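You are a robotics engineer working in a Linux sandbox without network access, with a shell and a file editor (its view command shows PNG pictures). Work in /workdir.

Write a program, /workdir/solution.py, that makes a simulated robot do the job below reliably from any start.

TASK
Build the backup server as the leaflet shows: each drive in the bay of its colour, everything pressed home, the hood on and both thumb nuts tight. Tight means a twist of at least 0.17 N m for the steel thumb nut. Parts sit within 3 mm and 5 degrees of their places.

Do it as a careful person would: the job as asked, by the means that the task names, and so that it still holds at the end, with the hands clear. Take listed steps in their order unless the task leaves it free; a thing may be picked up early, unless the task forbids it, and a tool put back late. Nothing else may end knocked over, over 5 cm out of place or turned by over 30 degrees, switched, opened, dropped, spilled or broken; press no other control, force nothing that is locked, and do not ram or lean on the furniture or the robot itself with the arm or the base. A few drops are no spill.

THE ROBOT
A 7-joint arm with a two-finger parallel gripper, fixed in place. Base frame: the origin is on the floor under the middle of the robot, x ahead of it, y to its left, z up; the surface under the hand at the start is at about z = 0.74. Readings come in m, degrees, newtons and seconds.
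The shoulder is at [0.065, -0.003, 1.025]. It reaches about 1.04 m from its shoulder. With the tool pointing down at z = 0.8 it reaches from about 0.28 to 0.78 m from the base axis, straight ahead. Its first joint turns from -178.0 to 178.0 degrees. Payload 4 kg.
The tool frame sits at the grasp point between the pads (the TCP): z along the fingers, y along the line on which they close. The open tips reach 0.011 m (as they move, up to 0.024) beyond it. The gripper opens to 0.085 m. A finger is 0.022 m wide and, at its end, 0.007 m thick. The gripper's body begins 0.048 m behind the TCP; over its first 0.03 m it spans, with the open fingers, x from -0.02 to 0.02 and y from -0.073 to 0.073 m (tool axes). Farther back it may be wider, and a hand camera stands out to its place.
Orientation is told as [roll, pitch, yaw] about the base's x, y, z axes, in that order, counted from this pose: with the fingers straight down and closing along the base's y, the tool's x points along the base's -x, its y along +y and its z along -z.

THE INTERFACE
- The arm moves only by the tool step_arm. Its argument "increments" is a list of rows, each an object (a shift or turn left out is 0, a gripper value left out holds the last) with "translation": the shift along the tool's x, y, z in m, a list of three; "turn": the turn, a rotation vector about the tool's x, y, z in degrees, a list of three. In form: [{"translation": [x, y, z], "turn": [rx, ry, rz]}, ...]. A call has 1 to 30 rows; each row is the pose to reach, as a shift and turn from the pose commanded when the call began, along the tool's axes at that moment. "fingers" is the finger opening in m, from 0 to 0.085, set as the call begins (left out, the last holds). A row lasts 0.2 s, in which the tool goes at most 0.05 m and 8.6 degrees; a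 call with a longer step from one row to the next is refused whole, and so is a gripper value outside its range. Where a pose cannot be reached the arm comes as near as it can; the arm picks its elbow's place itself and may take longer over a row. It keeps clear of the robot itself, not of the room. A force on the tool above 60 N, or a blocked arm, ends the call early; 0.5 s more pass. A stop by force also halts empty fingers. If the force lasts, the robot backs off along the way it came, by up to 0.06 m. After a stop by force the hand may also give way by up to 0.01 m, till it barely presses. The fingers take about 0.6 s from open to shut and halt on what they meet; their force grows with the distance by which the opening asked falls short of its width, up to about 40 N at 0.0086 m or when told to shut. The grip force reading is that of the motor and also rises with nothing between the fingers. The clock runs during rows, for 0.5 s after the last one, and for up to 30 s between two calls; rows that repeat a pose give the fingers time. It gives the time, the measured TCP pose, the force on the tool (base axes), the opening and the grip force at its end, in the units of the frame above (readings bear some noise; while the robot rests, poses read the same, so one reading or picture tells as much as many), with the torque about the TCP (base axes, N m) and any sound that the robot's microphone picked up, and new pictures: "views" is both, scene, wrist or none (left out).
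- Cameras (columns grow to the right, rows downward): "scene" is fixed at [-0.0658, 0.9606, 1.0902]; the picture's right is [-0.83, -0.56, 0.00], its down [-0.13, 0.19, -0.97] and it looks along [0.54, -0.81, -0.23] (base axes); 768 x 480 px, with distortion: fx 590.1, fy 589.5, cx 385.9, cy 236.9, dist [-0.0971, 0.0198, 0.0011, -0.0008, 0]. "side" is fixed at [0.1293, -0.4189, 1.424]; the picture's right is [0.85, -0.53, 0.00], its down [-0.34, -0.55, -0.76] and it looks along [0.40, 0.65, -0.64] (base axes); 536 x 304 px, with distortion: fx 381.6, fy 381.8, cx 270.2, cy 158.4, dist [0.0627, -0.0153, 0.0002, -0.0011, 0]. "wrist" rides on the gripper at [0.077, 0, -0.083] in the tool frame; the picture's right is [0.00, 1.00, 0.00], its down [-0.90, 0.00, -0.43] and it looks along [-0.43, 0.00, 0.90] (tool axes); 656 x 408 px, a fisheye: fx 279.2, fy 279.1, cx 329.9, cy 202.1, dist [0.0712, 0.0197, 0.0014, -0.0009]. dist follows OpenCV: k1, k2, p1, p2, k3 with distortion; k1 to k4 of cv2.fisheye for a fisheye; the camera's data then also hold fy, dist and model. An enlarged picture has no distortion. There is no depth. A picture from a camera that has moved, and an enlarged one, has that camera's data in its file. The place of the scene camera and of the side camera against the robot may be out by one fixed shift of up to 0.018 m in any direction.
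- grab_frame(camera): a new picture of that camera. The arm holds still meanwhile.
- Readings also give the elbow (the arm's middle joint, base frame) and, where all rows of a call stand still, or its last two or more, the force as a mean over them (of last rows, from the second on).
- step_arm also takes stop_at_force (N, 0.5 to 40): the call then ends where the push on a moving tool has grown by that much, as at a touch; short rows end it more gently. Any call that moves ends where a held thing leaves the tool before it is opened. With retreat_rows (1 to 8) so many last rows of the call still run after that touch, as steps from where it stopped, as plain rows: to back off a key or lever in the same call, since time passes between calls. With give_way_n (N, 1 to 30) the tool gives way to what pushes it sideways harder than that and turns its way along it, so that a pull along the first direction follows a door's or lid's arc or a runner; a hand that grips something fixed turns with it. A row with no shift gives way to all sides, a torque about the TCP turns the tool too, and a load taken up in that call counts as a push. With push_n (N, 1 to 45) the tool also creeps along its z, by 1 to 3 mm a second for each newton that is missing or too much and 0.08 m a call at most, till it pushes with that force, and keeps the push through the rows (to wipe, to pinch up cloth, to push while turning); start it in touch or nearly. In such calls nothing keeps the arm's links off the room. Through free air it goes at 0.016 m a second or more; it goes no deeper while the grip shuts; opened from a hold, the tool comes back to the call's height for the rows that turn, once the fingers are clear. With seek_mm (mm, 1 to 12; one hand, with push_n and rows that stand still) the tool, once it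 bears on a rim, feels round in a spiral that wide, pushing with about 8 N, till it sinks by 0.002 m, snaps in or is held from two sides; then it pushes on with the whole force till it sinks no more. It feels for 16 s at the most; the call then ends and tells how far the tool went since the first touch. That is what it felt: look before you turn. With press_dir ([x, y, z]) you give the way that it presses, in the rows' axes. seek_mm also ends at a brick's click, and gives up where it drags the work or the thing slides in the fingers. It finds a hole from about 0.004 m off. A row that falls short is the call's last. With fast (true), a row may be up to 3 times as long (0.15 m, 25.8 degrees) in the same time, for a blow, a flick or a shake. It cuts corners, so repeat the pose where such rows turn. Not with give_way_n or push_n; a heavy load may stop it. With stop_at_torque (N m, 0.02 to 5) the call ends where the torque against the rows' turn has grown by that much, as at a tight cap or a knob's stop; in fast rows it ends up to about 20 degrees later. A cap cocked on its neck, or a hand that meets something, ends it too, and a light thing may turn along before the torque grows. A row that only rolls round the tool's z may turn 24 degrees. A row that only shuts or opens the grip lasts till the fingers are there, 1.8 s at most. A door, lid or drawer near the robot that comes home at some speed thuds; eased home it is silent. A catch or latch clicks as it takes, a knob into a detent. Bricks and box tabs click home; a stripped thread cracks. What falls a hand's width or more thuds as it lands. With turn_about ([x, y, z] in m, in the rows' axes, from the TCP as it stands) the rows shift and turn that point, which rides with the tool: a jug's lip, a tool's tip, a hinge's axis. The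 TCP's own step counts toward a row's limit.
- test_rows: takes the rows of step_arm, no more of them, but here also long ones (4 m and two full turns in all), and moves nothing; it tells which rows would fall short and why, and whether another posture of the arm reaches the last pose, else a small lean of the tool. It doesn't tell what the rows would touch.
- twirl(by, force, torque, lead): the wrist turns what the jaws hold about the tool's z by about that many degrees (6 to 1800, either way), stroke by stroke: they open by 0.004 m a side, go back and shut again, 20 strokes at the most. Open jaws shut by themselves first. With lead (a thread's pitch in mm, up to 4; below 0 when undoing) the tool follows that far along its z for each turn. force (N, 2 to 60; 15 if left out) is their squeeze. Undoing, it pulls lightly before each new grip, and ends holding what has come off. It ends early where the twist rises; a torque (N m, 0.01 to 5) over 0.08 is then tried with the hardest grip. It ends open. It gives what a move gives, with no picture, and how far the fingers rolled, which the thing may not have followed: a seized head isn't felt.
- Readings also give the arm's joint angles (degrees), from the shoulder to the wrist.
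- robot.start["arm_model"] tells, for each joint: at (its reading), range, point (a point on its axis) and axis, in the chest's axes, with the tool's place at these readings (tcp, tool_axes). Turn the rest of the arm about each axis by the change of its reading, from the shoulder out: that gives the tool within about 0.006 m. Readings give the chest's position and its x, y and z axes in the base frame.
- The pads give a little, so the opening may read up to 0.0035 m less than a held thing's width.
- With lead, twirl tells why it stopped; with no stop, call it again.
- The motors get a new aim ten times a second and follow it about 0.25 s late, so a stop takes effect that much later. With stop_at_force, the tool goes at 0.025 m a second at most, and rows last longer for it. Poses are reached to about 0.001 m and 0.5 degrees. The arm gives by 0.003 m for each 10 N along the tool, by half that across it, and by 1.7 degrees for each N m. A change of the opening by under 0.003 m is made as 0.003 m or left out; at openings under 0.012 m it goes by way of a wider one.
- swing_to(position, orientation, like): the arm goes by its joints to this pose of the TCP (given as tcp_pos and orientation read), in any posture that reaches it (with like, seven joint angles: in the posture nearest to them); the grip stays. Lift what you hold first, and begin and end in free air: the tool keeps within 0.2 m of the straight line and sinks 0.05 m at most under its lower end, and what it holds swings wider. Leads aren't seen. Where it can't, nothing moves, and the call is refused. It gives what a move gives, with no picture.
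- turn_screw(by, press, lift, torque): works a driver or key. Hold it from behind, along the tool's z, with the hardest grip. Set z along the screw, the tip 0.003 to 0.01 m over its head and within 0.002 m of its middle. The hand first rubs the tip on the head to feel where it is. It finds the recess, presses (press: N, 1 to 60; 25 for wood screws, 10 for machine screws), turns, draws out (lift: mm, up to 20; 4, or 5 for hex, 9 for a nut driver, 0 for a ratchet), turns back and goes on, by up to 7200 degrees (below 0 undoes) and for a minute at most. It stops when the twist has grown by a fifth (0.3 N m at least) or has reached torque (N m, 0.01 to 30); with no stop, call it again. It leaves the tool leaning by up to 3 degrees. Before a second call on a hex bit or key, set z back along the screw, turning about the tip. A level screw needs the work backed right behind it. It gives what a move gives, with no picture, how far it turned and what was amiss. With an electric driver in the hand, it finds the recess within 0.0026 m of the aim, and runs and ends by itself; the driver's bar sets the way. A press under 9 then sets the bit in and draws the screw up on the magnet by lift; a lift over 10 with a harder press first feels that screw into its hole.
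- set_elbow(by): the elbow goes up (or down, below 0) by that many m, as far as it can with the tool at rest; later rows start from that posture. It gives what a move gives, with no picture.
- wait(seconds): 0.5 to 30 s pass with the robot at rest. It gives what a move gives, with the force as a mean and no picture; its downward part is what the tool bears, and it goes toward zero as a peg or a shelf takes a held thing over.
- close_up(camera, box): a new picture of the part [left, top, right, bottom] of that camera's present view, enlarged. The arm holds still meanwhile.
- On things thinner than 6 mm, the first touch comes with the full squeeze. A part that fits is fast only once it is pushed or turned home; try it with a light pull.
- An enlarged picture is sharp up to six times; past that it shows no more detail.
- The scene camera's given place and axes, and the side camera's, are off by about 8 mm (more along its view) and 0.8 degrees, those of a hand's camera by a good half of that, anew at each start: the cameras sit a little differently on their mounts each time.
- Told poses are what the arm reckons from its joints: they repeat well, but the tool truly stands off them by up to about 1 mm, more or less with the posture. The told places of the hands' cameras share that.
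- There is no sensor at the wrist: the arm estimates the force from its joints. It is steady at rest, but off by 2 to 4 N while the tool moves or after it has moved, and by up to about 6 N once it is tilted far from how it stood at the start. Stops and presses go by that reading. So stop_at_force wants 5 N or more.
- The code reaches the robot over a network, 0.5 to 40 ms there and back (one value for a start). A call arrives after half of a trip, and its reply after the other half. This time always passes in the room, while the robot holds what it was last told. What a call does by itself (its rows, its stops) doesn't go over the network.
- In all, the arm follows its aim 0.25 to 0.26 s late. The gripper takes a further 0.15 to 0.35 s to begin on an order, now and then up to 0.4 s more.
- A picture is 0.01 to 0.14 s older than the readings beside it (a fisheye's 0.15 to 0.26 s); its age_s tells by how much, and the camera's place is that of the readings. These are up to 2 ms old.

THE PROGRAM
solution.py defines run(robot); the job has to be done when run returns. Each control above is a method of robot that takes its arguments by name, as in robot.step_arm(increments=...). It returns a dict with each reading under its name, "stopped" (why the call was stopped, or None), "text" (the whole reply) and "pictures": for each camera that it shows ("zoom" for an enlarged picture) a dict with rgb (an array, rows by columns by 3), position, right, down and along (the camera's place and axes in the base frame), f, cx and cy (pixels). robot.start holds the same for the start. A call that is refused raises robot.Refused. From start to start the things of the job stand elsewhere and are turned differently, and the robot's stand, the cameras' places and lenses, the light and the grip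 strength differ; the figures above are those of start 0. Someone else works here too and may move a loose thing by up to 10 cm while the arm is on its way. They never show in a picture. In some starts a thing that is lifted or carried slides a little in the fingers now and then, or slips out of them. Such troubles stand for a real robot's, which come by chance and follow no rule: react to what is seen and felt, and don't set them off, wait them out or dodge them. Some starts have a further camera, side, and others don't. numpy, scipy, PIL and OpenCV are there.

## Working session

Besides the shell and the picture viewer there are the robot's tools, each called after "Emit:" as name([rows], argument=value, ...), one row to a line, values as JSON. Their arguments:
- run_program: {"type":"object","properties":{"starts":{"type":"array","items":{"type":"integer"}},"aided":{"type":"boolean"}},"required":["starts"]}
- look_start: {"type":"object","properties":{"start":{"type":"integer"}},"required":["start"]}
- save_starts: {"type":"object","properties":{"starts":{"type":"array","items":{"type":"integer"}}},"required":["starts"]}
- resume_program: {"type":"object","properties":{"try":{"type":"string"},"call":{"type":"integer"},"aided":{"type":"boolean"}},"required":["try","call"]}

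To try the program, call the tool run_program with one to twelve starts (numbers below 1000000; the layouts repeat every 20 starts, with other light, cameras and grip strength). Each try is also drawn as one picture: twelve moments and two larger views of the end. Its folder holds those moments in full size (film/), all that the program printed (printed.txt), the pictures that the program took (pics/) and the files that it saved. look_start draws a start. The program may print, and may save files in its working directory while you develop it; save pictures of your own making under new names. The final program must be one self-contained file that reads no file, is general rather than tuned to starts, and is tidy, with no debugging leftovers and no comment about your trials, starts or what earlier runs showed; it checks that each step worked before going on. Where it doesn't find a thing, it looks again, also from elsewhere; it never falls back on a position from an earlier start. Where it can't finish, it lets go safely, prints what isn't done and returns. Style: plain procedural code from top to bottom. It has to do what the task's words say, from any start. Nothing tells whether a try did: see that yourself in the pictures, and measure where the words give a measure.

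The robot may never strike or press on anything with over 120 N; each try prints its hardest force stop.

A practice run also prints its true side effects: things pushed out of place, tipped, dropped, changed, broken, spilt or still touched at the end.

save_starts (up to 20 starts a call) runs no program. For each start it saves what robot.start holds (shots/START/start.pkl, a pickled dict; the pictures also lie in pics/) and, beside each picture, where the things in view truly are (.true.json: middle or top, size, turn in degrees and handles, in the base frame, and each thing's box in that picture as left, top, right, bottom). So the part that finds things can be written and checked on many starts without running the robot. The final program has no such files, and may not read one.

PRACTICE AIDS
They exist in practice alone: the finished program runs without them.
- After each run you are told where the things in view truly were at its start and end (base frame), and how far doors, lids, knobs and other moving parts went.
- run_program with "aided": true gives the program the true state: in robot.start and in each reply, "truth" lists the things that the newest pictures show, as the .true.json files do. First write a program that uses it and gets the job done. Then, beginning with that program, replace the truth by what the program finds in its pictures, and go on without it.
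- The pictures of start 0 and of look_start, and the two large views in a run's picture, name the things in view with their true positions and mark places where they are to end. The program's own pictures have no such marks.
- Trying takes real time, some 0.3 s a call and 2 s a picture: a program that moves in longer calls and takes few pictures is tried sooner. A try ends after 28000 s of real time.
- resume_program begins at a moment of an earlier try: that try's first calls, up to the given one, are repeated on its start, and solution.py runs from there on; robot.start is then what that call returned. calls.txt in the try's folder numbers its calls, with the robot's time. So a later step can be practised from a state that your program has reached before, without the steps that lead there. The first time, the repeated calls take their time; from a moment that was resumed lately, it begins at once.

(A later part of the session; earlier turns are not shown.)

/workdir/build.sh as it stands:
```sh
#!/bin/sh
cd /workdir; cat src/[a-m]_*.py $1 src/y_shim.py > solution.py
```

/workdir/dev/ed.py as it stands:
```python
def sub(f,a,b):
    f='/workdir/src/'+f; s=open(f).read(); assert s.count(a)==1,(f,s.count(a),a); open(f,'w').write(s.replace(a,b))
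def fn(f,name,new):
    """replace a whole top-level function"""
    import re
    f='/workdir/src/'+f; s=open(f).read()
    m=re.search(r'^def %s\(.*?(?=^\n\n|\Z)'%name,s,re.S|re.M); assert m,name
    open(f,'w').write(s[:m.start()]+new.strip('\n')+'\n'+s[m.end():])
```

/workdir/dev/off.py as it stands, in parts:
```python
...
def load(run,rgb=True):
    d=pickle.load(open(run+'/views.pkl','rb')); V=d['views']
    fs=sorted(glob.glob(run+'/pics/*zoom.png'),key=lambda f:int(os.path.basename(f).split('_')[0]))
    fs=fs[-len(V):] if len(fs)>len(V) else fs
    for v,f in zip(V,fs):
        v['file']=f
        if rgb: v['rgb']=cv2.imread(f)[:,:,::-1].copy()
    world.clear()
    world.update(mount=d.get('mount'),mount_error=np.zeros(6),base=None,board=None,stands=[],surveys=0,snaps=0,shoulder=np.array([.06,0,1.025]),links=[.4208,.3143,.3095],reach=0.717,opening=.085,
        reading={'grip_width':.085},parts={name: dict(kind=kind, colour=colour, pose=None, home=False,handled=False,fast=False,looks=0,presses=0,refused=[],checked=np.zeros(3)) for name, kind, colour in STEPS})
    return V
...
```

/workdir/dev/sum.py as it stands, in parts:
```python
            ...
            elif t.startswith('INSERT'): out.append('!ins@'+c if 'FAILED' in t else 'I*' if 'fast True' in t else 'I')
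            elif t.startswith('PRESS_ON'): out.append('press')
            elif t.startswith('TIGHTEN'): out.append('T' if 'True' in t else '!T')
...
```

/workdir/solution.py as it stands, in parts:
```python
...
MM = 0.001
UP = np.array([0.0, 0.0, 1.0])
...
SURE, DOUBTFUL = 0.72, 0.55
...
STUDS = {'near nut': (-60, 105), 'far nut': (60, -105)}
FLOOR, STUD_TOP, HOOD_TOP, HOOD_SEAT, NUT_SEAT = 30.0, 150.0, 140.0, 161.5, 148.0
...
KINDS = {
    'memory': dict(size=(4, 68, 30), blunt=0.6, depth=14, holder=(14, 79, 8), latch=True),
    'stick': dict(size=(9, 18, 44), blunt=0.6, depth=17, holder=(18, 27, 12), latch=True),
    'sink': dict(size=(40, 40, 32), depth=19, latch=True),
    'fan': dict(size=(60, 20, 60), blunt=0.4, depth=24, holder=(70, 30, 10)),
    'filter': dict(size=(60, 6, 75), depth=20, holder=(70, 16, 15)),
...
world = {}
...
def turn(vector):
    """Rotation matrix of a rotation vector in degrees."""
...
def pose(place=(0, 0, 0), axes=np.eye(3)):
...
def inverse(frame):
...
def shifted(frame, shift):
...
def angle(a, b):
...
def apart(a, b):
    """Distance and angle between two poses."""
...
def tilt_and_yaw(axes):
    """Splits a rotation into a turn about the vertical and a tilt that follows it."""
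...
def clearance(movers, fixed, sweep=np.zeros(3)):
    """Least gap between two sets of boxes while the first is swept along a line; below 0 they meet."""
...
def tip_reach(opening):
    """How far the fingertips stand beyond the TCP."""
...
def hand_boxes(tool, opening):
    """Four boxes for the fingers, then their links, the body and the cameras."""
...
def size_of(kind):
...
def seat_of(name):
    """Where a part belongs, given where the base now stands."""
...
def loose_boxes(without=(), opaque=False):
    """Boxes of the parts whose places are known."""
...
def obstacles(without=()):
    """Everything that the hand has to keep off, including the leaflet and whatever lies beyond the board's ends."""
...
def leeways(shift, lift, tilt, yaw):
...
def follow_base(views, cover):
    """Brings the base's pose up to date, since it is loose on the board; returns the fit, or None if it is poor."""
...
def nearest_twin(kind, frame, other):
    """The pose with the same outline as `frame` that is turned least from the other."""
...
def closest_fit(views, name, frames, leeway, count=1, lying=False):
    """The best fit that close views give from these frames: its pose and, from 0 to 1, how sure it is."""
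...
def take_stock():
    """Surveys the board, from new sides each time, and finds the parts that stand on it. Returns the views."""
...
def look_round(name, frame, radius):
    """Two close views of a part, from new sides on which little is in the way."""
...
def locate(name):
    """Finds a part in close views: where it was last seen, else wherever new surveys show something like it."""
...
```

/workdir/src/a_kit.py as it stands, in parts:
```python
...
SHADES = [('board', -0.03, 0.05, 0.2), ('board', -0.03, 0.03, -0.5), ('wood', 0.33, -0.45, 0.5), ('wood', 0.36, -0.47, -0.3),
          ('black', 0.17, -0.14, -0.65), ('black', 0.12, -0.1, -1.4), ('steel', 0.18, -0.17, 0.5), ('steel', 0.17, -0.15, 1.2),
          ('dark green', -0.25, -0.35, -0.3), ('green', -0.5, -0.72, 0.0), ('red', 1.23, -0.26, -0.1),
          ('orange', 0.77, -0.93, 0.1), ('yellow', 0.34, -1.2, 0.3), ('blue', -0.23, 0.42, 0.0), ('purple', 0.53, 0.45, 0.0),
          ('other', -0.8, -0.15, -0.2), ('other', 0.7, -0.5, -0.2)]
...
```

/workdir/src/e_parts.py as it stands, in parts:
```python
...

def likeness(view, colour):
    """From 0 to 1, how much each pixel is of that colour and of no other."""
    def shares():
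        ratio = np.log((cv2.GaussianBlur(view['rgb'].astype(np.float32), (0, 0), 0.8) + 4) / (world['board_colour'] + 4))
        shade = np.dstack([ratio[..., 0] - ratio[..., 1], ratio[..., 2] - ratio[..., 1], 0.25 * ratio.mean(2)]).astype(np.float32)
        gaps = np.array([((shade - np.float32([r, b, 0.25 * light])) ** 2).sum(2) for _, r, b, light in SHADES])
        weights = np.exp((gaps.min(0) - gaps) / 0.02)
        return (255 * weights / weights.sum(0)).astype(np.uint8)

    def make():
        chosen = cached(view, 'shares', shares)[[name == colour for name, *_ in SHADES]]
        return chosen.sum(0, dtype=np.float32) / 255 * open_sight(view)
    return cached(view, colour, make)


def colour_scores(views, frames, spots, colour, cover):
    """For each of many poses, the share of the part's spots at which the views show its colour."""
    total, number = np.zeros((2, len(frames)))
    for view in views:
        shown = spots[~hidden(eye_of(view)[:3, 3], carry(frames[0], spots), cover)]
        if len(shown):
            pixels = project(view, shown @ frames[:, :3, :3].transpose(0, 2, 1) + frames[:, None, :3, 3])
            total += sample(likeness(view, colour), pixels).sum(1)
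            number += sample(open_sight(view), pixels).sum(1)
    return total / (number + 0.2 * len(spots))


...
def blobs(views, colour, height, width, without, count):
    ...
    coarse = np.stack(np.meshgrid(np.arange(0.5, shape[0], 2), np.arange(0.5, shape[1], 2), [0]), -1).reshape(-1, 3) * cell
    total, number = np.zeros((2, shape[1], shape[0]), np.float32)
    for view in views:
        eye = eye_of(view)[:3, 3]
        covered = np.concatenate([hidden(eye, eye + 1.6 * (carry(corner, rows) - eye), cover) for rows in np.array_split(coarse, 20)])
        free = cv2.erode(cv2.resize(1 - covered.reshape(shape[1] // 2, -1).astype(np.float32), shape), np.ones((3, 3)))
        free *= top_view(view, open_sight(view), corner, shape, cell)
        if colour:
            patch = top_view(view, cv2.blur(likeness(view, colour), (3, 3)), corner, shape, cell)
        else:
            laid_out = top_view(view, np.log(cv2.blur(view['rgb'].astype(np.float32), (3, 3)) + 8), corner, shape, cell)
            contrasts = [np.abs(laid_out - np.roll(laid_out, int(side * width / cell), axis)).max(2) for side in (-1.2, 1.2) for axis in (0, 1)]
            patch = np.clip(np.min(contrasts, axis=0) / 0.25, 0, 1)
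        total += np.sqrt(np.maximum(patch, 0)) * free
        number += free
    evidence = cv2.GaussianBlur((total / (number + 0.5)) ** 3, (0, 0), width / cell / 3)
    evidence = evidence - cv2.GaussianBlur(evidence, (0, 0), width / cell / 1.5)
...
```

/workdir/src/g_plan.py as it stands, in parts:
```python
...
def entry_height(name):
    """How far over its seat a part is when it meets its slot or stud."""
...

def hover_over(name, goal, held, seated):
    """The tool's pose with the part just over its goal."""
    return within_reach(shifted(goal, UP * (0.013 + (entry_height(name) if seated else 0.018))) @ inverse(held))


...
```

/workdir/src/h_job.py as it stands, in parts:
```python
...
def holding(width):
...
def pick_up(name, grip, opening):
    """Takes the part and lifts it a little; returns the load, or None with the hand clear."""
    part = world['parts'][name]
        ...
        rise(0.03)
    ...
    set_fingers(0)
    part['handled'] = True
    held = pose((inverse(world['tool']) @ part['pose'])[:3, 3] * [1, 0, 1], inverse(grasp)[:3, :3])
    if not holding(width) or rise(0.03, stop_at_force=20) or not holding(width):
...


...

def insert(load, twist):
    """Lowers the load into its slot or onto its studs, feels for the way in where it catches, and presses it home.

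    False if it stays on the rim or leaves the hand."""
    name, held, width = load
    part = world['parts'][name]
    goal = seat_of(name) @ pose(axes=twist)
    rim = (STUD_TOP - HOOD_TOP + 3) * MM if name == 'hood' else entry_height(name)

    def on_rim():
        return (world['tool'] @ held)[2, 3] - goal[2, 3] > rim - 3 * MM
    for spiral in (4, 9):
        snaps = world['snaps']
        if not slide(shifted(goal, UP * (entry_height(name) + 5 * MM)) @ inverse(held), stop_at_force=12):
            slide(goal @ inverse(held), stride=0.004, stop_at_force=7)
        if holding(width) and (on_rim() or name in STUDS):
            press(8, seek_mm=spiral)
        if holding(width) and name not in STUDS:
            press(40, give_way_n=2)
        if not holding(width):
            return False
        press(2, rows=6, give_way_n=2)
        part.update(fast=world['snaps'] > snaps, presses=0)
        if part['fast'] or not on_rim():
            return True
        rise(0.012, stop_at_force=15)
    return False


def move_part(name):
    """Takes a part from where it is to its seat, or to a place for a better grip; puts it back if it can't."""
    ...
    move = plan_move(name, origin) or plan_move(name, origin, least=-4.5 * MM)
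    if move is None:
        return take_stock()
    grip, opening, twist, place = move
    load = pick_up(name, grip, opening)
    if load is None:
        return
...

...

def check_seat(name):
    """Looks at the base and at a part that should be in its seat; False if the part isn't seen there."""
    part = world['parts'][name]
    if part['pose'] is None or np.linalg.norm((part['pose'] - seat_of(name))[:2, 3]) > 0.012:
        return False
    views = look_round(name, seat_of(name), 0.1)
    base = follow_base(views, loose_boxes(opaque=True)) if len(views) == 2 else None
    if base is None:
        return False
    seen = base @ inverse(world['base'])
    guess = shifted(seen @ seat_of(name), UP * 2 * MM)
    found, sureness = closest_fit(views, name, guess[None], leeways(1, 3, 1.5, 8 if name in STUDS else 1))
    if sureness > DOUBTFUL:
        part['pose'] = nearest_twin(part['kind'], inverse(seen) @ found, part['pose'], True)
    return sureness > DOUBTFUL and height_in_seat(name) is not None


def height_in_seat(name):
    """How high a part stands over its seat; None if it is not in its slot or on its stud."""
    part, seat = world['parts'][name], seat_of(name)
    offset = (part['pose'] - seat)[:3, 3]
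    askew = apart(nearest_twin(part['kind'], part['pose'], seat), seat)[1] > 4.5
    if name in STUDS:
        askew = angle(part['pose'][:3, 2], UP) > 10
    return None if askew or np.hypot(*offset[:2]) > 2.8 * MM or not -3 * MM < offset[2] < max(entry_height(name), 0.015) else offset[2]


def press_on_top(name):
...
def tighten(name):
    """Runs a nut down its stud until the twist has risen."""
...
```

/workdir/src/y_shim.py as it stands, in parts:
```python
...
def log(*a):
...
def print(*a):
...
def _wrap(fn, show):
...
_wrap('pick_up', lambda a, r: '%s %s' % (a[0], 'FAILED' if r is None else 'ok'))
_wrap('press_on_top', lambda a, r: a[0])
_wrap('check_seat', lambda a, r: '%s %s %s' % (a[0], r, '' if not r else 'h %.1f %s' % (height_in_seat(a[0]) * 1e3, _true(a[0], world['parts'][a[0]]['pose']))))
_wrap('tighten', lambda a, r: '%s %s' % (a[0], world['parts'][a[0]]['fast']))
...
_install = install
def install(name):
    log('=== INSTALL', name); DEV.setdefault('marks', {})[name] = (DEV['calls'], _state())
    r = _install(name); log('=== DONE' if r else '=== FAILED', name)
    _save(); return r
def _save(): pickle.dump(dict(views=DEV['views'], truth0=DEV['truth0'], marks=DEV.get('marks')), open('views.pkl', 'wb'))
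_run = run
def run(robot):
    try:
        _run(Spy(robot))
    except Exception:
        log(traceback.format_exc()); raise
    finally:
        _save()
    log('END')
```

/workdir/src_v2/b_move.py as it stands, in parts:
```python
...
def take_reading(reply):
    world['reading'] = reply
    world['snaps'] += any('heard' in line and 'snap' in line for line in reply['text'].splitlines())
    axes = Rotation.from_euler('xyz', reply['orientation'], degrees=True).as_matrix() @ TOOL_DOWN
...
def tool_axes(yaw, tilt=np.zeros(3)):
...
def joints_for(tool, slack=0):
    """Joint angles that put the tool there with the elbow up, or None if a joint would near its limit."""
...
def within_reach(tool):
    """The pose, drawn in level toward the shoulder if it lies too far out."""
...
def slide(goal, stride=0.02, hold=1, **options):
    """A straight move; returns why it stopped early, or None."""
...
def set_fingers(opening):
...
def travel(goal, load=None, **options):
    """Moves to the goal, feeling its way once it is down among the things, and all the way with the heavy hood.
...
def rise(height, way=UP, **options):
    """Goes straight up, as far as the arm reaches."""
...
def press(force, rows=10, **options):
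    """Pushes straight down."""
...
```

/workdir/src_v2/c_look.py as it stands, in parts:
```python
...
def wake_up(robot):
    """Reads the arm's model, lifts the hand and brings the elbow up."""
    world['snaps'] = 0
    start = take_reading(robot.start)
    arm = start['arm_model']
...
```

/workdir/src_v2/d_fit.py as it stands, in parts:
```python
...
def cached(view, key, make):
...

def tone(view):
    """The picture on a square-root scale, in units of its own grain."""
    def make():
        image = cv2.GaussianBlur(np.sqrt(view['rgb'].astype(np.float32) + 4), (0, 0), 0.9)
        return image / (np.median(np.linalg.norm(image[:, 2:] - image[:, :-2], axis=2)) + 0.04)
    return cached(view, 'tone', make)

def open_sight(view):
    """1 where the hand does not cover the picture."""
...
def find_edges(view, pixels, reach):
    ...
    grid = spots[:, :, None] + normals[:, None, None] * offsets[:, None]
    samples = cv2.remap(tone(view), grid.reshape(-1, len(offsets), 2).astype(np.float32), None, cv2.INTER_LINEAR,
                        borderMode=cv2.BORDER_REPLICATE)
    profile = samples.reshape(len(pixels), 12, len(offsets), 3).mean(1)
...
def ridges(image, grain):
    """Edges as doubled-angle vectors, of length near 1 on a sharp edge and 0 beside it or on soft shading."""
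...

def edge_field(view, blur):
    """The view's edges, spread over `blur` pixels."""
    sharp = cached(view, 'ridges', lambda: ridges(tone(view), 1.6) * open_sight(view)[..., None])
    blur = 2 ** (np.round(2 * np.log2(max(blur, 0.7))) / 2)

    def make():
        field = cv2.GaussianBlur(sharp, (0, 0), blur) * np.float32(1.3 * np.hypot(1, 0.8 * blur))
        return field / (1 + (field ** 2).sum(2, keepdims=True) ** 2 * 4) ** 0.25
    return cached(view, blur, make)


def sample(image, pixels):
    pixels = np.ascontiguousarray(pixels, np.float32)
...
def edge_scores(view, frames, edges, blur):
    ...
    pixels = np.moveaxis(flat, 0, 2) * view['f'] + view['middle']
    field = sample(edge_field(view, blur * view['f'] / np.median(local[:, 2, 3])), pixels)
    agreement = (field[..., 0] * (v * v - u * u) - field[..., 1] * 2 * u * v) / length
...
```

```bash
cd /workdir; python - <<'E'
exec(open('dev/ed.py').read())
sub('h_job.py',"""    if move is None:
        return take_stock()
""","""    if move is None:
        take_stock()
        part['pose'] = origin
        return
""")
sub('b_move.py',"    world['snaps'] += any('heard' in line and 'snap' in line for line in reply['text'].splitlines())","    world['snapped'] |= any('heard' in line and 'snap' in line for line in reply['text'].splitlines())")
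sub('c_look.py',"    world['snaps'] = 0\n","    world['snapped'] = False\n")
sub('h_job.py',"    part['handled'] = True\n","    part.update(handled=True, fast=False, presses=0)\n")
sub('g_plan.py','''def hover_over(''','''def rim_height(name):
    """How far over its seat a part is held up if it misses its way in."""
    return (STUD_TOP - HOOD_TOP + 3) * MM if name == 'hood' else entry_height(name)


def hover_over(''')
fn('h_job.py','insert','''
def insert(load, twist):
    """Lowers the load into its slot or onto its studs, feels for the way in where it catches, and presses it home.

    False if it stays on the rim or leaves the hand."""
    name, held, width = load
    part = world['parts'][name]
    goal = seat_of(name) @ pose(axes=twist)
    world['snapped'] = False

    def height():
        return (world['tool'] @ held)[2, 3] - goal[2, 3]
    for spiral in (4, 9):
        if not slide(shifted(goal, UP * (entry_height(name) + 5 * MM)) @ inverse(held), stop_at_force=12):
            slide(goal @ inverse(held), stride=0.004, stop_at_force=7)
        if holding(width) and (height() > rim_height(name) - 3 * MM or name in STUDS):
            press(8, seek_mm=spiral)
        for force, highest in ((18, np.inf), (40, 0.013)):
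            if holding(width) and name not in STUDS and height() < highest:
                press(force, give_way_n=2)
        if not holding(width):
            return False
        press(2, rows=6, give_way_n=2)
        part['fast'] = world['snapped'] if KINDS[part['kind']].get('latch') else name not in STUDS and abs(height()) < 3 * MM
        if part['fast'] or height() < rim_height(name) - 3 * MM:
            return True
        rise(0.012, stop_at_force=15)
    return False
''')
fn('h_job.py','check_seat','''
def check_seat(name):
    """Looks at the base and at a part that should be in its seat; False if the part isn't clearly seen there."""
    part = world['parts'][name]
    if part['pose'] is None or np.linalg.norm((part['pose'] - seat_of(name))[:2, 3]) > 0.012:
        return False
    views = look_round(name, seat_of(name), 0.1)
    base = follow_base(views, loose_boxes(opaque=True)) if len(views) == 2 else None
    if base is None:
        return False
    seen = base @ inverse(world['base'])
    guess = shifted(seen @ seat_of(name), UP * 2 * MM)
    found, sureness = closest_fit(views, name, guess[None], leeways(1, 3, 1.5, 8 if name in STUDS else 1))
    if sureness < (DOUBTFUL if part['fast'] else SURE):
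        return False
    part['pose'] = nearest_twin(part['kind'], inverse(seen) @ found, part['pose'], True)
    return height_in_seat(name) is not None
''')
fn('h_job.py','height_in_seat','''
def height_in_seat(name):
    """How high a part stands over its seat; None if it is not well in its slot or on its stud."""
    part, seat = world['parts'][name], seat_of(name)
    offset = (part['pose'] - seat)[:3, 3]
    askew, highest = apart(nearest_twin(part['kind'], part['pose'], seat), seat)[1] > 4.5, max(rim_height(name) - 4 * MM, 5 * MM)
    if name in STUDS:
        askew, highest = angle(part['pose'][:3, 2], UP) > 10, 0.012
    return None if askew or np.hypot(*offset[:2]) > 2.8 * MM or not -3 * MM < offset[2] < highest else offset[2]
''')
fn('h_job.py','press_on_top','''
def pressing_pose(name):
    """The tool's pose with the tips of the shut fingers on top of a seated part; None if there is no room."""
    seat, fixed = seat_of(name), obstacles([name])
    top = seat[:3, 3] + UP * size_of(world['parts'][name]['kind'])[2] / 2
    for lean, spin in itertools.product((0, 10, -10, 20, -20, 30, -30, 40, -40), (180, 90, 270, 0)):
        axes = tool_axes(tilt_and_yaw(seat[:3, :3])[1] + spin) @ turn([0, lean, 0])
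        tool = pose(top - axes[:, 2] * tip_reach(0) + axes[:, 0] * 0.011 * np.sign(np.round(axes[2, 0], 2)), axes)
        if joints_for(shifted(tool, UP * 0.012)) is not None and clearance(hand_boxes(shifted(tool, -UP * 5 * MM), 0), fixed, UP * 0.1) > 3 * MM:
            return tool
    return None


def press_on_top(name, height):
    """Presses a part home from above, slowly, and feels whether it is down. A latch that stays silent is tried twice."""
    part, tool = world['parts'][name], pressing_pose(name)
    latch = KINDS[part['kind']].get('latch')
    part['presses'] += 1
    set_fingers(0)
    world['snapped'] = False
    if tool is None or travel(within_reach(shifted(tool, UP * (height + 0.012)))):
        return rise(0.03)
    if slide(shifted(tool, -UP * 0.016), stride=0.002, stop_at_force=40):
        press(8, rows=5)
    down = abs((world['tool'] - tool)[2, 3]) < 3 * MM
    if down and latch and not (part['fast'] or world['snapped']):
        press(45)
        rise(-4 * MM, hold=3)
        press(2, rows=6)
    part['fast'] = part['fast'] or world['snapped'] or down and (not latch or part['presses'] > 1)
    rise(0.03)
''')
fn('h_job.py','install','''
def install(name):
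    """Brings a part home, whatever happens to it on the way; False if that can't be done."""
    part = world['parts'][name]
    for _ in range(14):
        if not check_seat(name) and not locate(name):
            return False
        height = height_in_seat(name)
        if height is not None and part['fast'] and height < min(2 + part['presses'], 5) * MM:
            part.update(home=True, pose=seat_of(name))
            return True
        if height is None or part['presses'] > 3:
            move_part(name)
        elif name in STUDS:
            tighten(name)
        else:
            press_on_top(name, height)
    return False
''')
sub('y_shim.py',"_wrap('press_on_top', lambda a, r: a[0])","_wrap('press_on_top', lambda a, r: '%s %s' % (a[0], world['parts'][a[0]]['fast']))")
E
sed -i "s/surveys=0,snaps=0/surveys=0,snapped=False/" dev/off.py; sed -i "s/out.append('press')/out.append('press'+'*'*('True' in t))/" dev/sum.py; grep -n "snaps" src/*.py dev/t_drop.py dev/resume_head.py; ./build.sh; python -m pyflakes solution.py 2>/dev/null | head; python -c "import solution" ; rm -f log.txt; python tab.py | head -30
```

```text
src/a_kit.py:43:# it may stand in; latch: it snaps when pressed home; bare: a height at which its broad
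src/c_look.py:9:def snapshot(target, radius):
src/c_look.py:50:            return [snapshot(target, radius)]
src/h_job.py:23:    view = snapshot(part['pose'][:3, 3], 0.025 + max(size_of(part['kind'])) / 2)
src/h_job.py:82:        view = snapshot(carry(world['base'], (0, 0, 0.05)), 0.13) if name == 'hood' else snapshot(goal[:3, 3] + UP * 0.02, 0.09)
src/y_shim.py:32:_snapshot = snapshot
src/y_shim.py:35:def snapshot(*a, **k):
src/y_shim.py:36:    v = _snapshot(*a, **k)
== start 0 [0.2645, 0.3763, 1.0043] [0.0, 0.0, 0.0] ['scene', 'wrist', 'side'] [-0.07  0.96  1.09] [-0.0001, 0.0001, 1.0248] [60.0, 18.6, -1.7, 91.9, 0.6, 69.5, 118.1]
  base [0.51 0.23 0.  ] -90.0 0.798
    blue(35,-274,798|-90) blue work board(-50,0,753|-90) boot stick(-110,-335,770|-90) clear server hood(20,283,825|-90) cooling fan(-128,-12,778|-86) dust filter(-110,-265,785|-90) green(35,-180,798|-90) heat sink(-93,307,764|-14) memory(-125,220,763|-90) memory(-175,220,763|-90) orange(35,-368,798|-90) red(35,-227,798|-90) server base(0,0,823|-90) nut(-116,46,755|-66) nut(-48,-263,755|-135) yellow(35,-321,798|-90)
== start 1 [0.4557, -0.0638, 1.0621] [0.0, 0.0, 0.0] ['scene', 'wrist', 'side'] [ 0.02 -0.55  1.11] [0.0001, -0.0001, 1.0248] [118.4, -45.2, 78.7, 90.5, 44.6, 97.6, 143.3]
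  base [0.61 0.13 0.  ] -90.0 0.798
    blue(35,-274,798|-90) blue work board(-50,0,753|-90) boot stick(-110,-335,770|-90) clear server hood(20,283,825|-90) cooling fan(-46,-216,778|-34) dust filter(-110,-265,785|-90) green(35,-180,798|-90) heat sink(-104,334,764|-64) memory(-125,220,763|-90) memory(-175,220,763|-90) orange(35,-368,798|-90) red(35,-227,798|-90) server base(0,0,823|-90) nut(-226,-20,749|-41) nut(-168,-95,755|100) yellow(35,-321,798|-90)
== start 2 [0.4353, -0.1467, 1.0612] [0.0, 0.0, -0.1] ['scene', 'wrist', 'side'] [-0.18 -0.7   1.27] [-0.0001, -0.0001, 1.0248] [-2.8, 13.4, 24.1, 89.3, -5.5, 78.6, -152.6]
  base [0.56 0.28 0.  ] -90.0 0.798
    blue(35,-274,798|-90) boot stick(-110,-335,770|-90) clear server hood(20,283,825|-90) cooling fan(-161,-148,778|4) dust filter(-110,-265,785|-90) duster green(35,-180,798|-90) heat sink(-140,330,764|-90) memory(-125,220,763|-90) memory(-175,220,763|-90) orange(35,-368,798|-90) red(35,-227,798|-90) nut(-213,88,755|28) nut(-45,-228,755|37) yellow(35,-321,798|-90)
== start 3 [0.3955, 0.1593, 1.0525] [-0.1, 0.0, -0.1] ['scene', 'wrist', 'side'] [ 0.16 -0.54  1.15] [-0.0001, -0.0, 1.0248] [-9.8, 13.3, -43.8, 94.1, 9.5, 76.4, 144.5]
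  base [0.56 0.23 0.  ] -90.0 0.798
    blue(35,-274,798|-90) blue work board(-50,0,753|-90) boot stick(-110,-335,770|-90) clear server hood(55,316,825|-175) cooling fan(-158,-108,778|36) dust filter(-110,-265,785|-90) green(35,-180,798|-90) heat sink(-133,294,764|-101) memory(-125,220,763|-90) memory(-175,220,763|-90) orange(35,-368,798|-90) red(35,-227,798|-90) server base(0,0,823|-90) nut(-230,135,747|-170) nut(-114,-29,755|-43) yellow(35,-321,798|-90)
== start 4 [0.4522, 0.0825, 1.0643] [0.0, 0.0, 0.0] ['scene', 'wrist', 'side'] [ 0.16 -0.52  1.11] [-0.0, -0.0, 1.0249] [-32.3, 24.3, -65.5, 87.1, 22.2, 82.8, 145.9]
  base [0.56 0.28 0.  ] -90.0 0.798
    blue(35,-274,798|-90) blue work board(-50,0,753|-90) boot stick(-110,-335,770|-90) clear server hood(20,283,825|-90) cooling fan(-171,-108,778|161) dust filter(-110,-265,785|-90) green(35,-180,798|-90) heat sink(-104,323,764|-101) memory(-125,220,763|-90) memory(-175,220,763|-90) orange(35,-368,798|-90) red(35,-227,798|-90) server base(0,0,823|-90) nut(-228,254,747|-25) nut(-53,-219,755|44) yellow(35,-321,798|-90)
== start 5 [0.3288, 0.3367, 1.109] [0.1, 0.0, 0.0] ['scene', 'wrist', 'side'] [ 0.09 -0.73  1.37] [0.0001, -0.0001, 1.0248] [58.6, 15.9, 10.4, 76.2, -2.9, 88.1, 131.5]
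  base [0.56 0.33 0.  ] -90.0 0.798
    blue(35,-274,798|-90) blue work board(-50,0,753|-90) boot stick(-110,-335,770|-90) clear server hood(20,283,825|-90) cooling fan(-55,-162,778|83) dust filter(-110,-265,785|-90) green(35,-180,798|-90) heat sink(-137,120,764|75) memory(-125,220,763|-90) memory(-175,220,763|-90) orange(35,-368,798|-90) red(35,-227,798|-90) server base(0,0,823|-90) nut(-225,-53,749|149) nut(-149,-82,755|38) yellow(35,-321,798|-90)
== start 6 [0.4598, -0.0067, 1.0973] [0.1, 0.0, -0.1] ['scene', 'wrist', 'side'] [-0.01  0.96  1.15] [-0.0001, 0.0, 1.0248] [-47.4, 26.0, -72.7, 82.0, 24.8, 89.7, 156.3]
  base [0.61 0.23 0.  ] -90.0 0.798
    blue(35,-274,798|-90) blue work board(-50,0,753|-90) boot stick(-110,-335,770|-90) clear server hood(-26,308,825|88) cooling fan(-150,-137,778|164) dust filter(-110,-265,785|-90) green(35,-180,798|-90) heat sink(-140,330,764|-90) memory(-125,220,763|-90) memory(-175,220,763|-90) orange(35,-368,798|-90) red(35,-227,798|-90) server base(0,0,823|-90) nut(-226,-43,749|154) nut(-168,-1,755|-80) yellow(35,-321,798|-90)
== start 7 [0.4554, 0.0646, 1.1019] [0.0, 0.0, 0.1] ['scene', 'wrist', 'side'] [-0.05 -0.4   1.18] [0.0001, 0.0001, 1.0247] [-33.0, 21.6, -62.3, 81.3, 19.1, 88.4, 152.0]
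  base [0.51 0.28 0.  ] -90.0 0.798
    blue(35,-274,798|-90) blue work board(-50,0,753|-90) boot stick(-110,-335,770|-90) clear server hood(20,283,825|-90) cooling fan(-171,-183,778|28) dust filter(-110,-265,785|-90) green(35,-180,798|-90) heat sink(-118,304,764|50) memory(-125,220,763|-90) memory(-175,220,763|-90) orange(35,-368,798|-90) red(35,-227,798|-90) server base(0,0,823|-90) nut(-198,-5,755|158) nut(-177,-112,755|-143) yellow(35,-321,798|-90)
== start 8 [0.2115, 0.4082, 1.0438] [0.0, -0.1, -0.1] ['scene', 'wrist', 'side'] [-0.04 -0.78  1.38] [-0.0001, 0.0001, 1.0248] [67.7, 18.0, -2.5, 85.3, 0.9, 76.7, 109.6]
  base [0.56 0.23 0.  ] -90.0 0.798
    blue(35,-274,798|-90) boot stick(-110,-335,770|-90) clear server hood(20,283,825|-90) cooling fan(-174,-48,778|-154) dust filter(-110,-265,785|-90) green(35,-180,798|-90) heat sink(-119,291,764|12) memory(-125,220,763|-90) memory(-175,220,763|-90) orange(35,-368,798|-90) red(35,-227,798|-90) nut(-202,302,755|-109) nut(-54,-159,755|-42) yellow(35,-321,798|-90)
== start 9 [0.2256, 0.4005, 1.0871] [0.0, 0.0, 0.0] ['scene', 'wrist', 'side'] [ 0.03 -0.4   1.12] [0.0002, 0.0001, 1.025] [65.4, 16.7, -2.7, 79.0, 0.8, 84.3, 111.9]
  base [0.71 0.28 0.  ] -90.0 0.798
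    blue(35,-274,798|-90) boot stick(-110,-335,770|-90) clear server hood(30,330,825|-175) cooling fan(-127,-108,778|-163) dust filter(-110,-265,785|-90) green(35,-180,798|-90) heat sink(-140,330,764|-90) memory(-125,220,763|-90) memory(-175,220,763|-90) orange(35,-368,798|-90) red(35,-227,798|-90) nut(-190,12,755|51) nut(-60,-229,755|-36) yellow(35,-321,798|-90)Exception ignored on flushing sys.stdout:
BrokenPipeError: [Errno 32] Broken pipe
```

```bash
cd /workdir; python - <<'E'
exec(open('dev/ed.py').read())
sub('h_job.py',"    part['presses'] += 1\n    set_fingers(0)\n","    set_fingers(0)\n")
sub('h_job.py',"""            move_part(name)
        elif name in STUDS:
            tighten(name)
""","""            move_part(name)
            continue
        part['presses'] += 1
        if name in STUDS:
            tighten(name)
""")
E
./build.sh; timeout 550 python dev/p1.py 7 12 2>&1 | tail -8 | cut -c1-300
```

```text
7 9 far me l0/0 w4+9 | heat s l7/7 w40+14 | hood l15/15 w16+14
12 9 far me l0/0 w4+9 | hood l7/7 w16+14 | near n l10/7 w23+14 | far nu l22/22 w23+14
```

Emit:
run_program(starts=[67,68,69,70,71,72,73,74,76,77,78,79], aided=true)

```text
start 67: the program did not end by itself; ended at 58 s after 34 calls; force stops 0; side effects: none; picture: runs/023_start67/film.png
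truly, at the start (base frame, m): cooling fan middle [0.339, 0.097, 0.778], turned 28.0 degrees; dust filter middle [0.4, 0.015, 0.785], turned -90.0 degrees; clear server hood middle [0.53, 0.563, 0.825], turned -90.0 degrees; memory module middle [0.385, 0.5, 0.763], turned -90.0 degrees; memory module middle [0.335, 0.5, 0.763], turned -90.0 degrees; heat sink middle [0.392, 0.584, 0.764], turned 50.0 degrees; boot stick middle [0.4, -0.055, 0.77], turned -90.0 degrees; red disk drive middle [0.545, 0.053, 0.798], turned -90.0 degrees; orange disk drive middle [0.545, -0.088, 0.798], turned -90.0 degrees; yellow disk drive middle [0.545, -0.041, 0.798], turned -90.0 degrees; green disk drive middle [0.545, 0.1, 0.798], turned -90.0 degrees; blue disk drive middle [0.545, 0.006, 0.798], turned -90.0 degrees; steel thumb nut middle [0.312, 0.275, 0.755], turned 158.0 degrees; steel thumb nut middle [0.333, 0.168, 0.755], turned -143.0 degrees; server base middle [0.51, 0.28, 0.823], turned -90.0 degrees; blue work board middle [0.46, 0.28, 0.753], turned -90.0 degrees
truly, at the end (base frame, m): cooling fan middle [0.339, 0.097, 0.778], turned 28.0 degrees; dust filter middle [0.4, 0.015, 0.785], turned -90.0 degrees; clear server hood middle [0.53, 0.563, 0.825], turned -90.0 degrees; memory module middle [0.385, 0.5, 0.763], turned -90.0 degrees; memory module middle [0.335, 0.5, 0.763], turned -90.0 degrees; heat sink middle [0.392, 0.584, 0.764], turned 50.0 degrees; boot stick middle [0.4, -0.055, 0.77], turned -90.0 degrees; red disk drive middle [0.545, 0.053, 0.798], turned -90.0 degrees; orange disk drive middle [0.545, -0.088, 0.798], turned -90.0 degrees; yellow disk drive middle [0.545, -0.041, 0.798], turned -90.0 degrees; green disk drive middle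 [0.545, 0.1, 0.798], turned -90.0 degrees; blue disk drive middle [0.545, 0.006, 0.798], turned -90.0 degrees; steel thumb nut middle [0.312, 0.275, 0.755], turned 158.0 degrees; steel thumb nut middle [0.333, 0.168, 0.755], turned -143.0 degrees; duster middle [0.677, -0.242, 0.756], its own corners [[0.803, -0.163, 0.741], [0.716, -0.223, 0.74], [0.614, -0.309, 0.741], [0.739, -0.279, 0.758]], 27% lying open

start 68: the program did not end by itself; ended at 59 s after 34 calls; force stops 0; side effects: none; picture: runs/023_start68/film.png
truly, at the start (base frame, m): cooling fan middle [0.386, 0.182, 0.778], turned -154.0 degrees; dust filter middle [0.45, -0.035, 0.785], turned -90.0 degrees; clear server hood middle [0.58, 0.513, 0.825], turned -90.0 degrees; memory module middle [0.435, 0.45, 0.763], turned -90.0 degrees; memory module middle [0.385, 0.45, 0.763], turned -90.0 degrees; heat sink middle [0.441, 0.521, 0.764], turned 12.0 degrees; boot stick middle [0.45, -0.105, 0.77], turned -90.0 degrees; red disk drive middle [0.595, 0.003, 0.798], turned -90.0 degrees; orange disk drive middle [0.595, -0.138, 0.798], turned -90.0 degrees; yellow disk drive middle [0.595, -0.091, 0.798], turned -90.0 degrees; green disk drive middle [0.595, 0.05, 0.798], turned -90.0 degrees; blue disk drive middle [0.595, -0.044, 0.798], turned -90.0 degrees; steel thumb nut middle [0.358, 0.532, 0.755], turned -109.0 degrees; steel thumb nut middle [0.506, 0.071, 0.755], turned -42.0 degrees; server base middle [0.56, 0.23, 0.823], turned -90.0 degrees; blue work board middle [0.51, 0.23, 0.753], turned -90.0 degrees
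truly, at the end (base frame, m): cooling fan middle [0.386, 0.182, 0.778], turned -154.0 degrees; dust filter middle [0.45, -0.035, 0.785], turned -90.0 degrees; clear server hood middle [0.58, 0.513, 0.825], turned -90.0 degrees; memory module middle [0.435, 0.45, 0.763], turned -90.0 degrees; memory module middle [0.385, 0.45, 0.763], turned -90.0 degrees; heat sink middle [0.441, 0.521, 0.764], turned 12.0 degrees; boot stick middle [0.45, -0.105, 0.77], turned -90.0 degrees; red disk drive middle [0.595, 0.003, 0.798], turned -90.0 degrees; orange disk drive middle [0.595, -0.138, 0.798], turned -90.0 degrees; yellow disk drive middle [0.595, -0.091, 0.798], turned -90.0 degrees; green disk drive middle [0.595, 0.05, 0.798], turned -90.0 degrees; blue disk drive middle [0.595, -0.044, 0.798], turned -90.0 degrees; steel thumb nut middle [0.358, 0.532, 0.755], turned -109.0 degrees; steel thumb nut middle [0.506, 0.071, 0.755], turned -42.0 degrees; duster middle [0.727, -0.292, 0.756], its own corners [[0.853, -0.213, 0.741], [0.766, -0.272, 0.74], [0.664, -0.359, 0.741], [0.79, -0.328, 0.758]], 27% lying open

start 69: the simulator could not run this start; take another

start 70: the program ran to its end; ended at 1368 s after 421 calls; force stops 0; side effects: none; picture: runs/023_start70/film.png
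truly, at the start (base frame, m): cooling fan middle [0.537, -0.105, 0.778], turned -84.0 degrees; dust filter middle [0.55, -0.135, 0.785], turned -90.0 degrees; clear server hood middle [0.68, 0.413, 0.825], turned -90.0 degrees; memory module middle [0.535, 0.35, 0.763], turned -90.0 degrees; memory module middle [0.485, 0.35, 0.763], turned -90.0 degrees; heat sink middle [0.532, 0.269, 0.764], turned -91.0 degrees; boot stick middle [0.55, -0.205, 0.77], turned -90.0 degrees; red disk drive middle [0.695, -0.097, 0.798], turned -90.0 degrees; orange disk drive middle [0.695, -0.238, 0.798], turned -90.0 degrees; yellow disk drive middle [0.695, -0.191, 0.798], turned -90.0 degrees; green disk drive middle [0.695, -0.05, 0.798], turned -90.0 degrees; blue disk drive middle [0.695, -0.144, 0.798], turned -90.0 degrees; steel thumb nut middle [0.435, 0.013, 0.749], turned -121.0 degrees; steel thumb nut middle [0.507, 0.116, 0.755], turned 143.0 degrees
truly, at the end (base frame, m): cooling fan middle [0.678, 0.06, 0.808], turned -90.0 degrees; dust filter middle [0.678, 0.029, 0.816], turned -90.0 degrees; clear server hood middle [0.66, 0.13, 0.839], turned -90.0 degrees; memory module middle [0.602, 0.182, 0.793], turned -90.0 degrees; memory module middle [0.629, 0.182, 0.793], turned -89.0 degrees; heat sink middle [0.615, 0.1, 0.794], turned -90.0 degrees; boot stick middle [0.61, 0.04, 0.8], turned -90.0 degrees; red disk drive middle [0.688, 0.228, 0.828], turned -90.0 degrees; orange disk drive middle [0.688, 0.195, 0.828], turned -90.0 degrees; yellow disk drive middle [0.688, 0.162, 0.828], turned -90.0 degrees; green disk drive middle [0.688, 0.129, 0.828], turned -90.0 degrees; blue disk drive middle [0.688, 0.096, 0.828], turned -90.0 degrees; steel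 thumb nut middle [0.721, 0.024, 0.896], turned 173.0 degrees; steel thumb nut middle [0.599, 0.236, 0.896], turned 138.0 degrees; server base middle [0.66, 0.13, 0.823], turned -90.0 degrees; blue work board middle [0.61, 0.13, 0.753], turned -90.0 degrees
The server is built.

start 71: the simulator could not run this start; take another

start 72: the simulator could not run this start; take another

start 73: the simulator could not run this start; take another

start 74: the simulator could not run this start; take another

start 76: the simulator could not run this start; take another

start 77: the simulator could not run this start; take another

start 78: the simulator could not run this start; take another

start 79: the simulator could not run this start; take another
```

```bash
cd /workdir; ls -la runs | tail -14; for s in 67 68; do echo == $s; cat runs/023_start$s/printed.txt | tail -5; tail -4 runs/023_start$s/log.txt | cut -c1-220; done; free -m; ps aux --sort=-rss | head -5 | cut -c1-150; python dev/sum.py runs/023_start70
```

```text
drwxr-xr-x  4 agent agent 4096 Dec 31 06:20 022_start52
drwxr-xr-x  4 agent agent 4096 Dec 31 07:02 022_start53
drwxr-xr-x  4 agent agent 4096 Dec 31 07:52 023_start67
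drwxr-xr-x  4 agent agent 4096 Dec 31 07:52 023_start68
drwxr-xr-x  4 agent agent 4096 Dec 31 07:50 023_start69
drwxr-xr-x  4 agent agent 4096 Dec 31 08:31 023_start70
drwxr-xr-x  4 agent agent 4096 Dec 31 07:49 023_start71
drwxr-xr-x  4 agent agent 4096 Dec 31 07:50 023_start72
drwxr-xr-x  4 agent agent 4096 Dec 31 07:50 023_start73
drwxr-xr-x  4 agent agent 4096 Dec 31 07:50 023_start74
drwxr-xr-x  4 agent agent 4096 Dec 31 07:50 023_start76
drwxr-xr-x  4 agent agent 4096 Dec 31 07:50 023_start77
drwxr-xr-x  4 agent agent 4096 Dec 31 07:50 023_start78
drwxr-xr-x  4 agent agent 4096 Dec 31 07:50 023_start79
== 67
[31 69s]    step_ increme=11 fingers=0.085 t55 [ 334.     4.3 1055.8] [3.4, 31.7, 151.7] F [0.0, 0.8, 1.4] w85.1 J [42, -18, 5, 128, 36, 64, -80]  
[32 70s]    PIC 14 ['look', 'take_stock', 'w']
[33 73s]    step_ increme=11 fingers=0.085 t58 [ 432.6 -110.5 1056.1] [7.4, 10.3, -177.9] F [0.5, 0.3, -0.6] w85.1 J [92, -20, 85, 105, 30, 69, -13]  
[34 75s]    PIC 15 ['look', 'take_stock', 'w']
== 68
[31 69s]    step_ increme=8 fingers=0.085 t57 [ 378.8  -62.5 1055.2] [6.4, 29.4, -177.1] F [0.3, -0.1, -1.2] w85.3 J [26, -21, 25, 127, 20, 44, -10]  
[32 71s]    PIC 14 ['look', 'take_stock', 'w']
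[33 74s]    step_ increme=8 fingers=0.085 t59 [ 482.7 -160.9 1055.6] [7.1, 10.1, -177.6] F [-0.5, 0.1, -0.2] w85.3 J [21, 14, 52, 94, -11, 64, 34]  
[34 75s]    PIC 15 ['look', 'take_stock', 'w']
               total        used        free      shared  buff/cache   available
Mem:            3984         293        3781          13          67        3690
Swap:              0           0           0
USER       PID %CPU %MEM    VSZ   RSS TTY      STAT START   TIME COMMAND
root         1  0.3  0.3  66220 14044 ?        S<Ll 00:12   1:55 /process_api --firecracker-init --addr 0.0.0.0:2024 --max-ws-buffer-size 32768 --bloc
agent    23708  0.0  0.1   7112  4220 ?        R    08:41   0:00 ps aux --sort=-rss
agent    23693  0.0  0.0   6352  3580 ?        S    08:41   0:00 bash /dev/fd/3
## runs/023_start70
  fan: R.91/1 P60 I R.91/1 press* h-1.1
  hood: R1./1 P16 I* h0.3[-4,0,-0|3/0]
```

```bash
cd /workdir; cat > /tmp/m2.py <<'E'
exec(open('/tmp/m.py').read())
print({n[:7]:None if p['pose'] is None else (p['pose'][:2,3]*1000).round(1).tolist() for n,p in world['parts'].items()},len(world['stands']))
E
python /tmp/m2.py | tail -1; python - <<'E'
exec(open('dev/ed.py').read())
fn('d_fit.py','tone','''
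def tone(view):
    """The picture on a square-root scale, in units of its own grain."""
    image = cv2.GaussianBlur(np.sqrt(view['rgb'].astype(np.float32) + 4), (0, 0), 0.9)
    return image / (np.median(np.linalg.norm(image[:, 2:] - image[:, :-2], axis=2)) + 0.04)
''')
sub('d_fit.py',"""    samples = cv2.remap(tone(view), grid.reshape(-1, len(offsets), 2).astype(np.float32), None, cv2.INTER_LINEAR,
                        borderMode=cv2.BORDER_REPLICATE)""","""    samples = cv2.remap(cached(view, 'tone', lambda: tone(view)), grid.reshape(-1, len(offsets), 2).astype(np.float32), None,
                        cv2.INTER_LINEAR, borderMode=cv2.BORDER_REPLICATE)""")
fn('d_fit.py','edge_field','''
def edge_field(view, blur):
    """The view's edges, spread over about `blur` pixels, as bytes: 128 stands for 0."""
    level = round(2 * np.log2(max(blur, 0.7)))

    def make():
        sharp = cached(view, 'ridges', lambda: (ridges(tone(view), 1.6) * open_sight(view)[..., None]).astype(np.float16))
        spread = 2 ** (level / 2)
        field = cv2.GaussianBlur(sharp.astype(np.float32), (0, 0), spread) * np.float32(1.3 * np.hypot(1, 0.8 * spread))
        return (128.5 + 127 * field / (1 + (field ** 2).sum(2, keepdims=True) ** 2 * 4) ** 0.25).astype(np.uint8)
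    return cached(view, level, make)
''')
sub('d_fit.py',"    field = sample(edge_field(view, blur * view['f'] / np.median(local[:, 2, 3])), pixels)","    field = (sample(edge_field(view, blur * view['f'] / np.median(local[:, 2, 3])), pixels) - np.float32(128)) / 127")
fn('e_parts.py','likeness','''
def likeness(view, colour):
    """From 0 to 255, how much each pixel is of that colour and of no other."""
    def shares(rgb, sight):
        ratio = np.log((rgb + 4) / (world['board_colour'] + 4))
        shade = np.dstack([ratio[..., 0] - ratio[..., 1], ratio[..., 2] - ratio[..., 1], 0.25 * ratio.mean(2)]).astype(np.float32)
        gaps = np.array([((shade - np.float32([r, b, 0.25 * light])) ** 2).sum(2) for _, r, b, light in SHADES])
        weights = np.exp((gaps.min(0) - gaps) / 0.02)
        weights *= 255 * sight / weights.sum(0)
        return np.uint8([weights[[shade[0] == name for shade in SHADES]].sum(0) for name in names])

    def make():
        strips = np.array_split(cv2.GaussianBlur(view['rgb'].astype(np.float32), (0, 0), 0.8), 16)
        return np.concatenate(list(map(shares, strips, np.array_split(open_sight(view), 16))), axis=1)
    names = sorted({shade[0] for shade in SHADES} - {'board', 'other'})
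    return cached(view, 'shares', make)[names.index(colour)]
''')
sub('e_parts.py',"total += sample(likeness(view, colour), pixels).sum(1)","total += sample(likeness(view, colour), pixels).sum(1) / 255")
sub('e_parts.py',"cv2.blur(likeness(view, colour), (3, 3))","cv2.blur(likeness(view, colour) / np.float32(255), (3, 3))")
E
python /tmp/m2.py; python dev/r1.py "022_start47:631:green drive" "022_start48:72:far memory"
```

```text
{'far mem': [483.4, 350.4], 'near me': [533.9, 349.9], 'boot st': [549.3, -203.9], 'heat si': [530.5, 269.3], 'fan': [536.0, -103.9], 'filter': [549.1, -133.2], 'blue dr': [694.5, -143.5], 'green d': [694.0, -49.4], 'yellow ': [694.3, -191.3], 'orange ': [694.3, -237.0], 'red dri': [694.5, -96.1], 'hood': [678.7, 412.7], 'near nu': [505.8, 116.6], 'far nut': [433.0, 14.0]} 10
import (92, 92)
load (97, 97) 108
(656, 656, 3)
drive blue (219, 202) | drive green (229, 208) | drive yellow (229, 208) | drive orange (229, 202) | drive red (229, 200) | stick purple (229, 208) | hood black (242, 221) | memory dark green (243, 227) | memory dark green (244, 223) | filter steel (245, 225) | sink steel (245, 224) | fan black (245, 225) | nut steel (245, 223) | nut steel (245, 231) | fan holder wood (245, 223) | 27.13955330848694
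{'rgb': 1, 'sight': 1, 'shares': 4, 'ridges': 1, 4: 0, 2: 0, 0: 0, 3: 0, 1: 0}
{'far mem': [483.3, 350.4], 'near me': [533.8, 350.0], 'boot st': [549.3, -203.9], 'heat si': [530.7, 269.3], 'fan': [536.0, -103.9], 'filter': [549.0, -133.1], 'blue dr': [694.4, -143.6], 'green d': [694.1, -49.5], 'yellow ': [694.2, -191.3], 'orange ': [694.3, -237.0], 'red dri': [694.6, -95.7], 'hood': [678.6, 412.9], 'near nu': [505.8, 116.6], 'far nut': [432.9, 14.1]} 10
022_start47:631:green drive 0.98 [-135.7   14.8   34.6] yaw -80.6 tilt [89.  14.8] err [ 0.1 -0.  -0.5] tilt 90/90 yaw 9.0
022_start48:72:far memory 0.83 [-41.5  56.3  39.1] yaw 178.3 tilt [ 3.4 89.5] err [ 0.   0.8 -1.1] tilt 90/90 yaw -92.0
```

```bash
cd /workdir; python - <<'E'
exec(open('dev/ed.py').read())
sub('h_job.py',"leeways(1, 3, 1.5, 8 if name in STUDS else 1))","leeways(1, 3, 0.5 if part['fast'] else 1.5, 8 if name in STUDS else 1))")
E
./build.sh; df -h /workdir | tail -1; du -sh runs; rm -rf runs/023_start6[789] runs/023_start7[1-9]
```

```text
/dev/vda        252G  4.3G   77G   6% /
2.8G	runs
```

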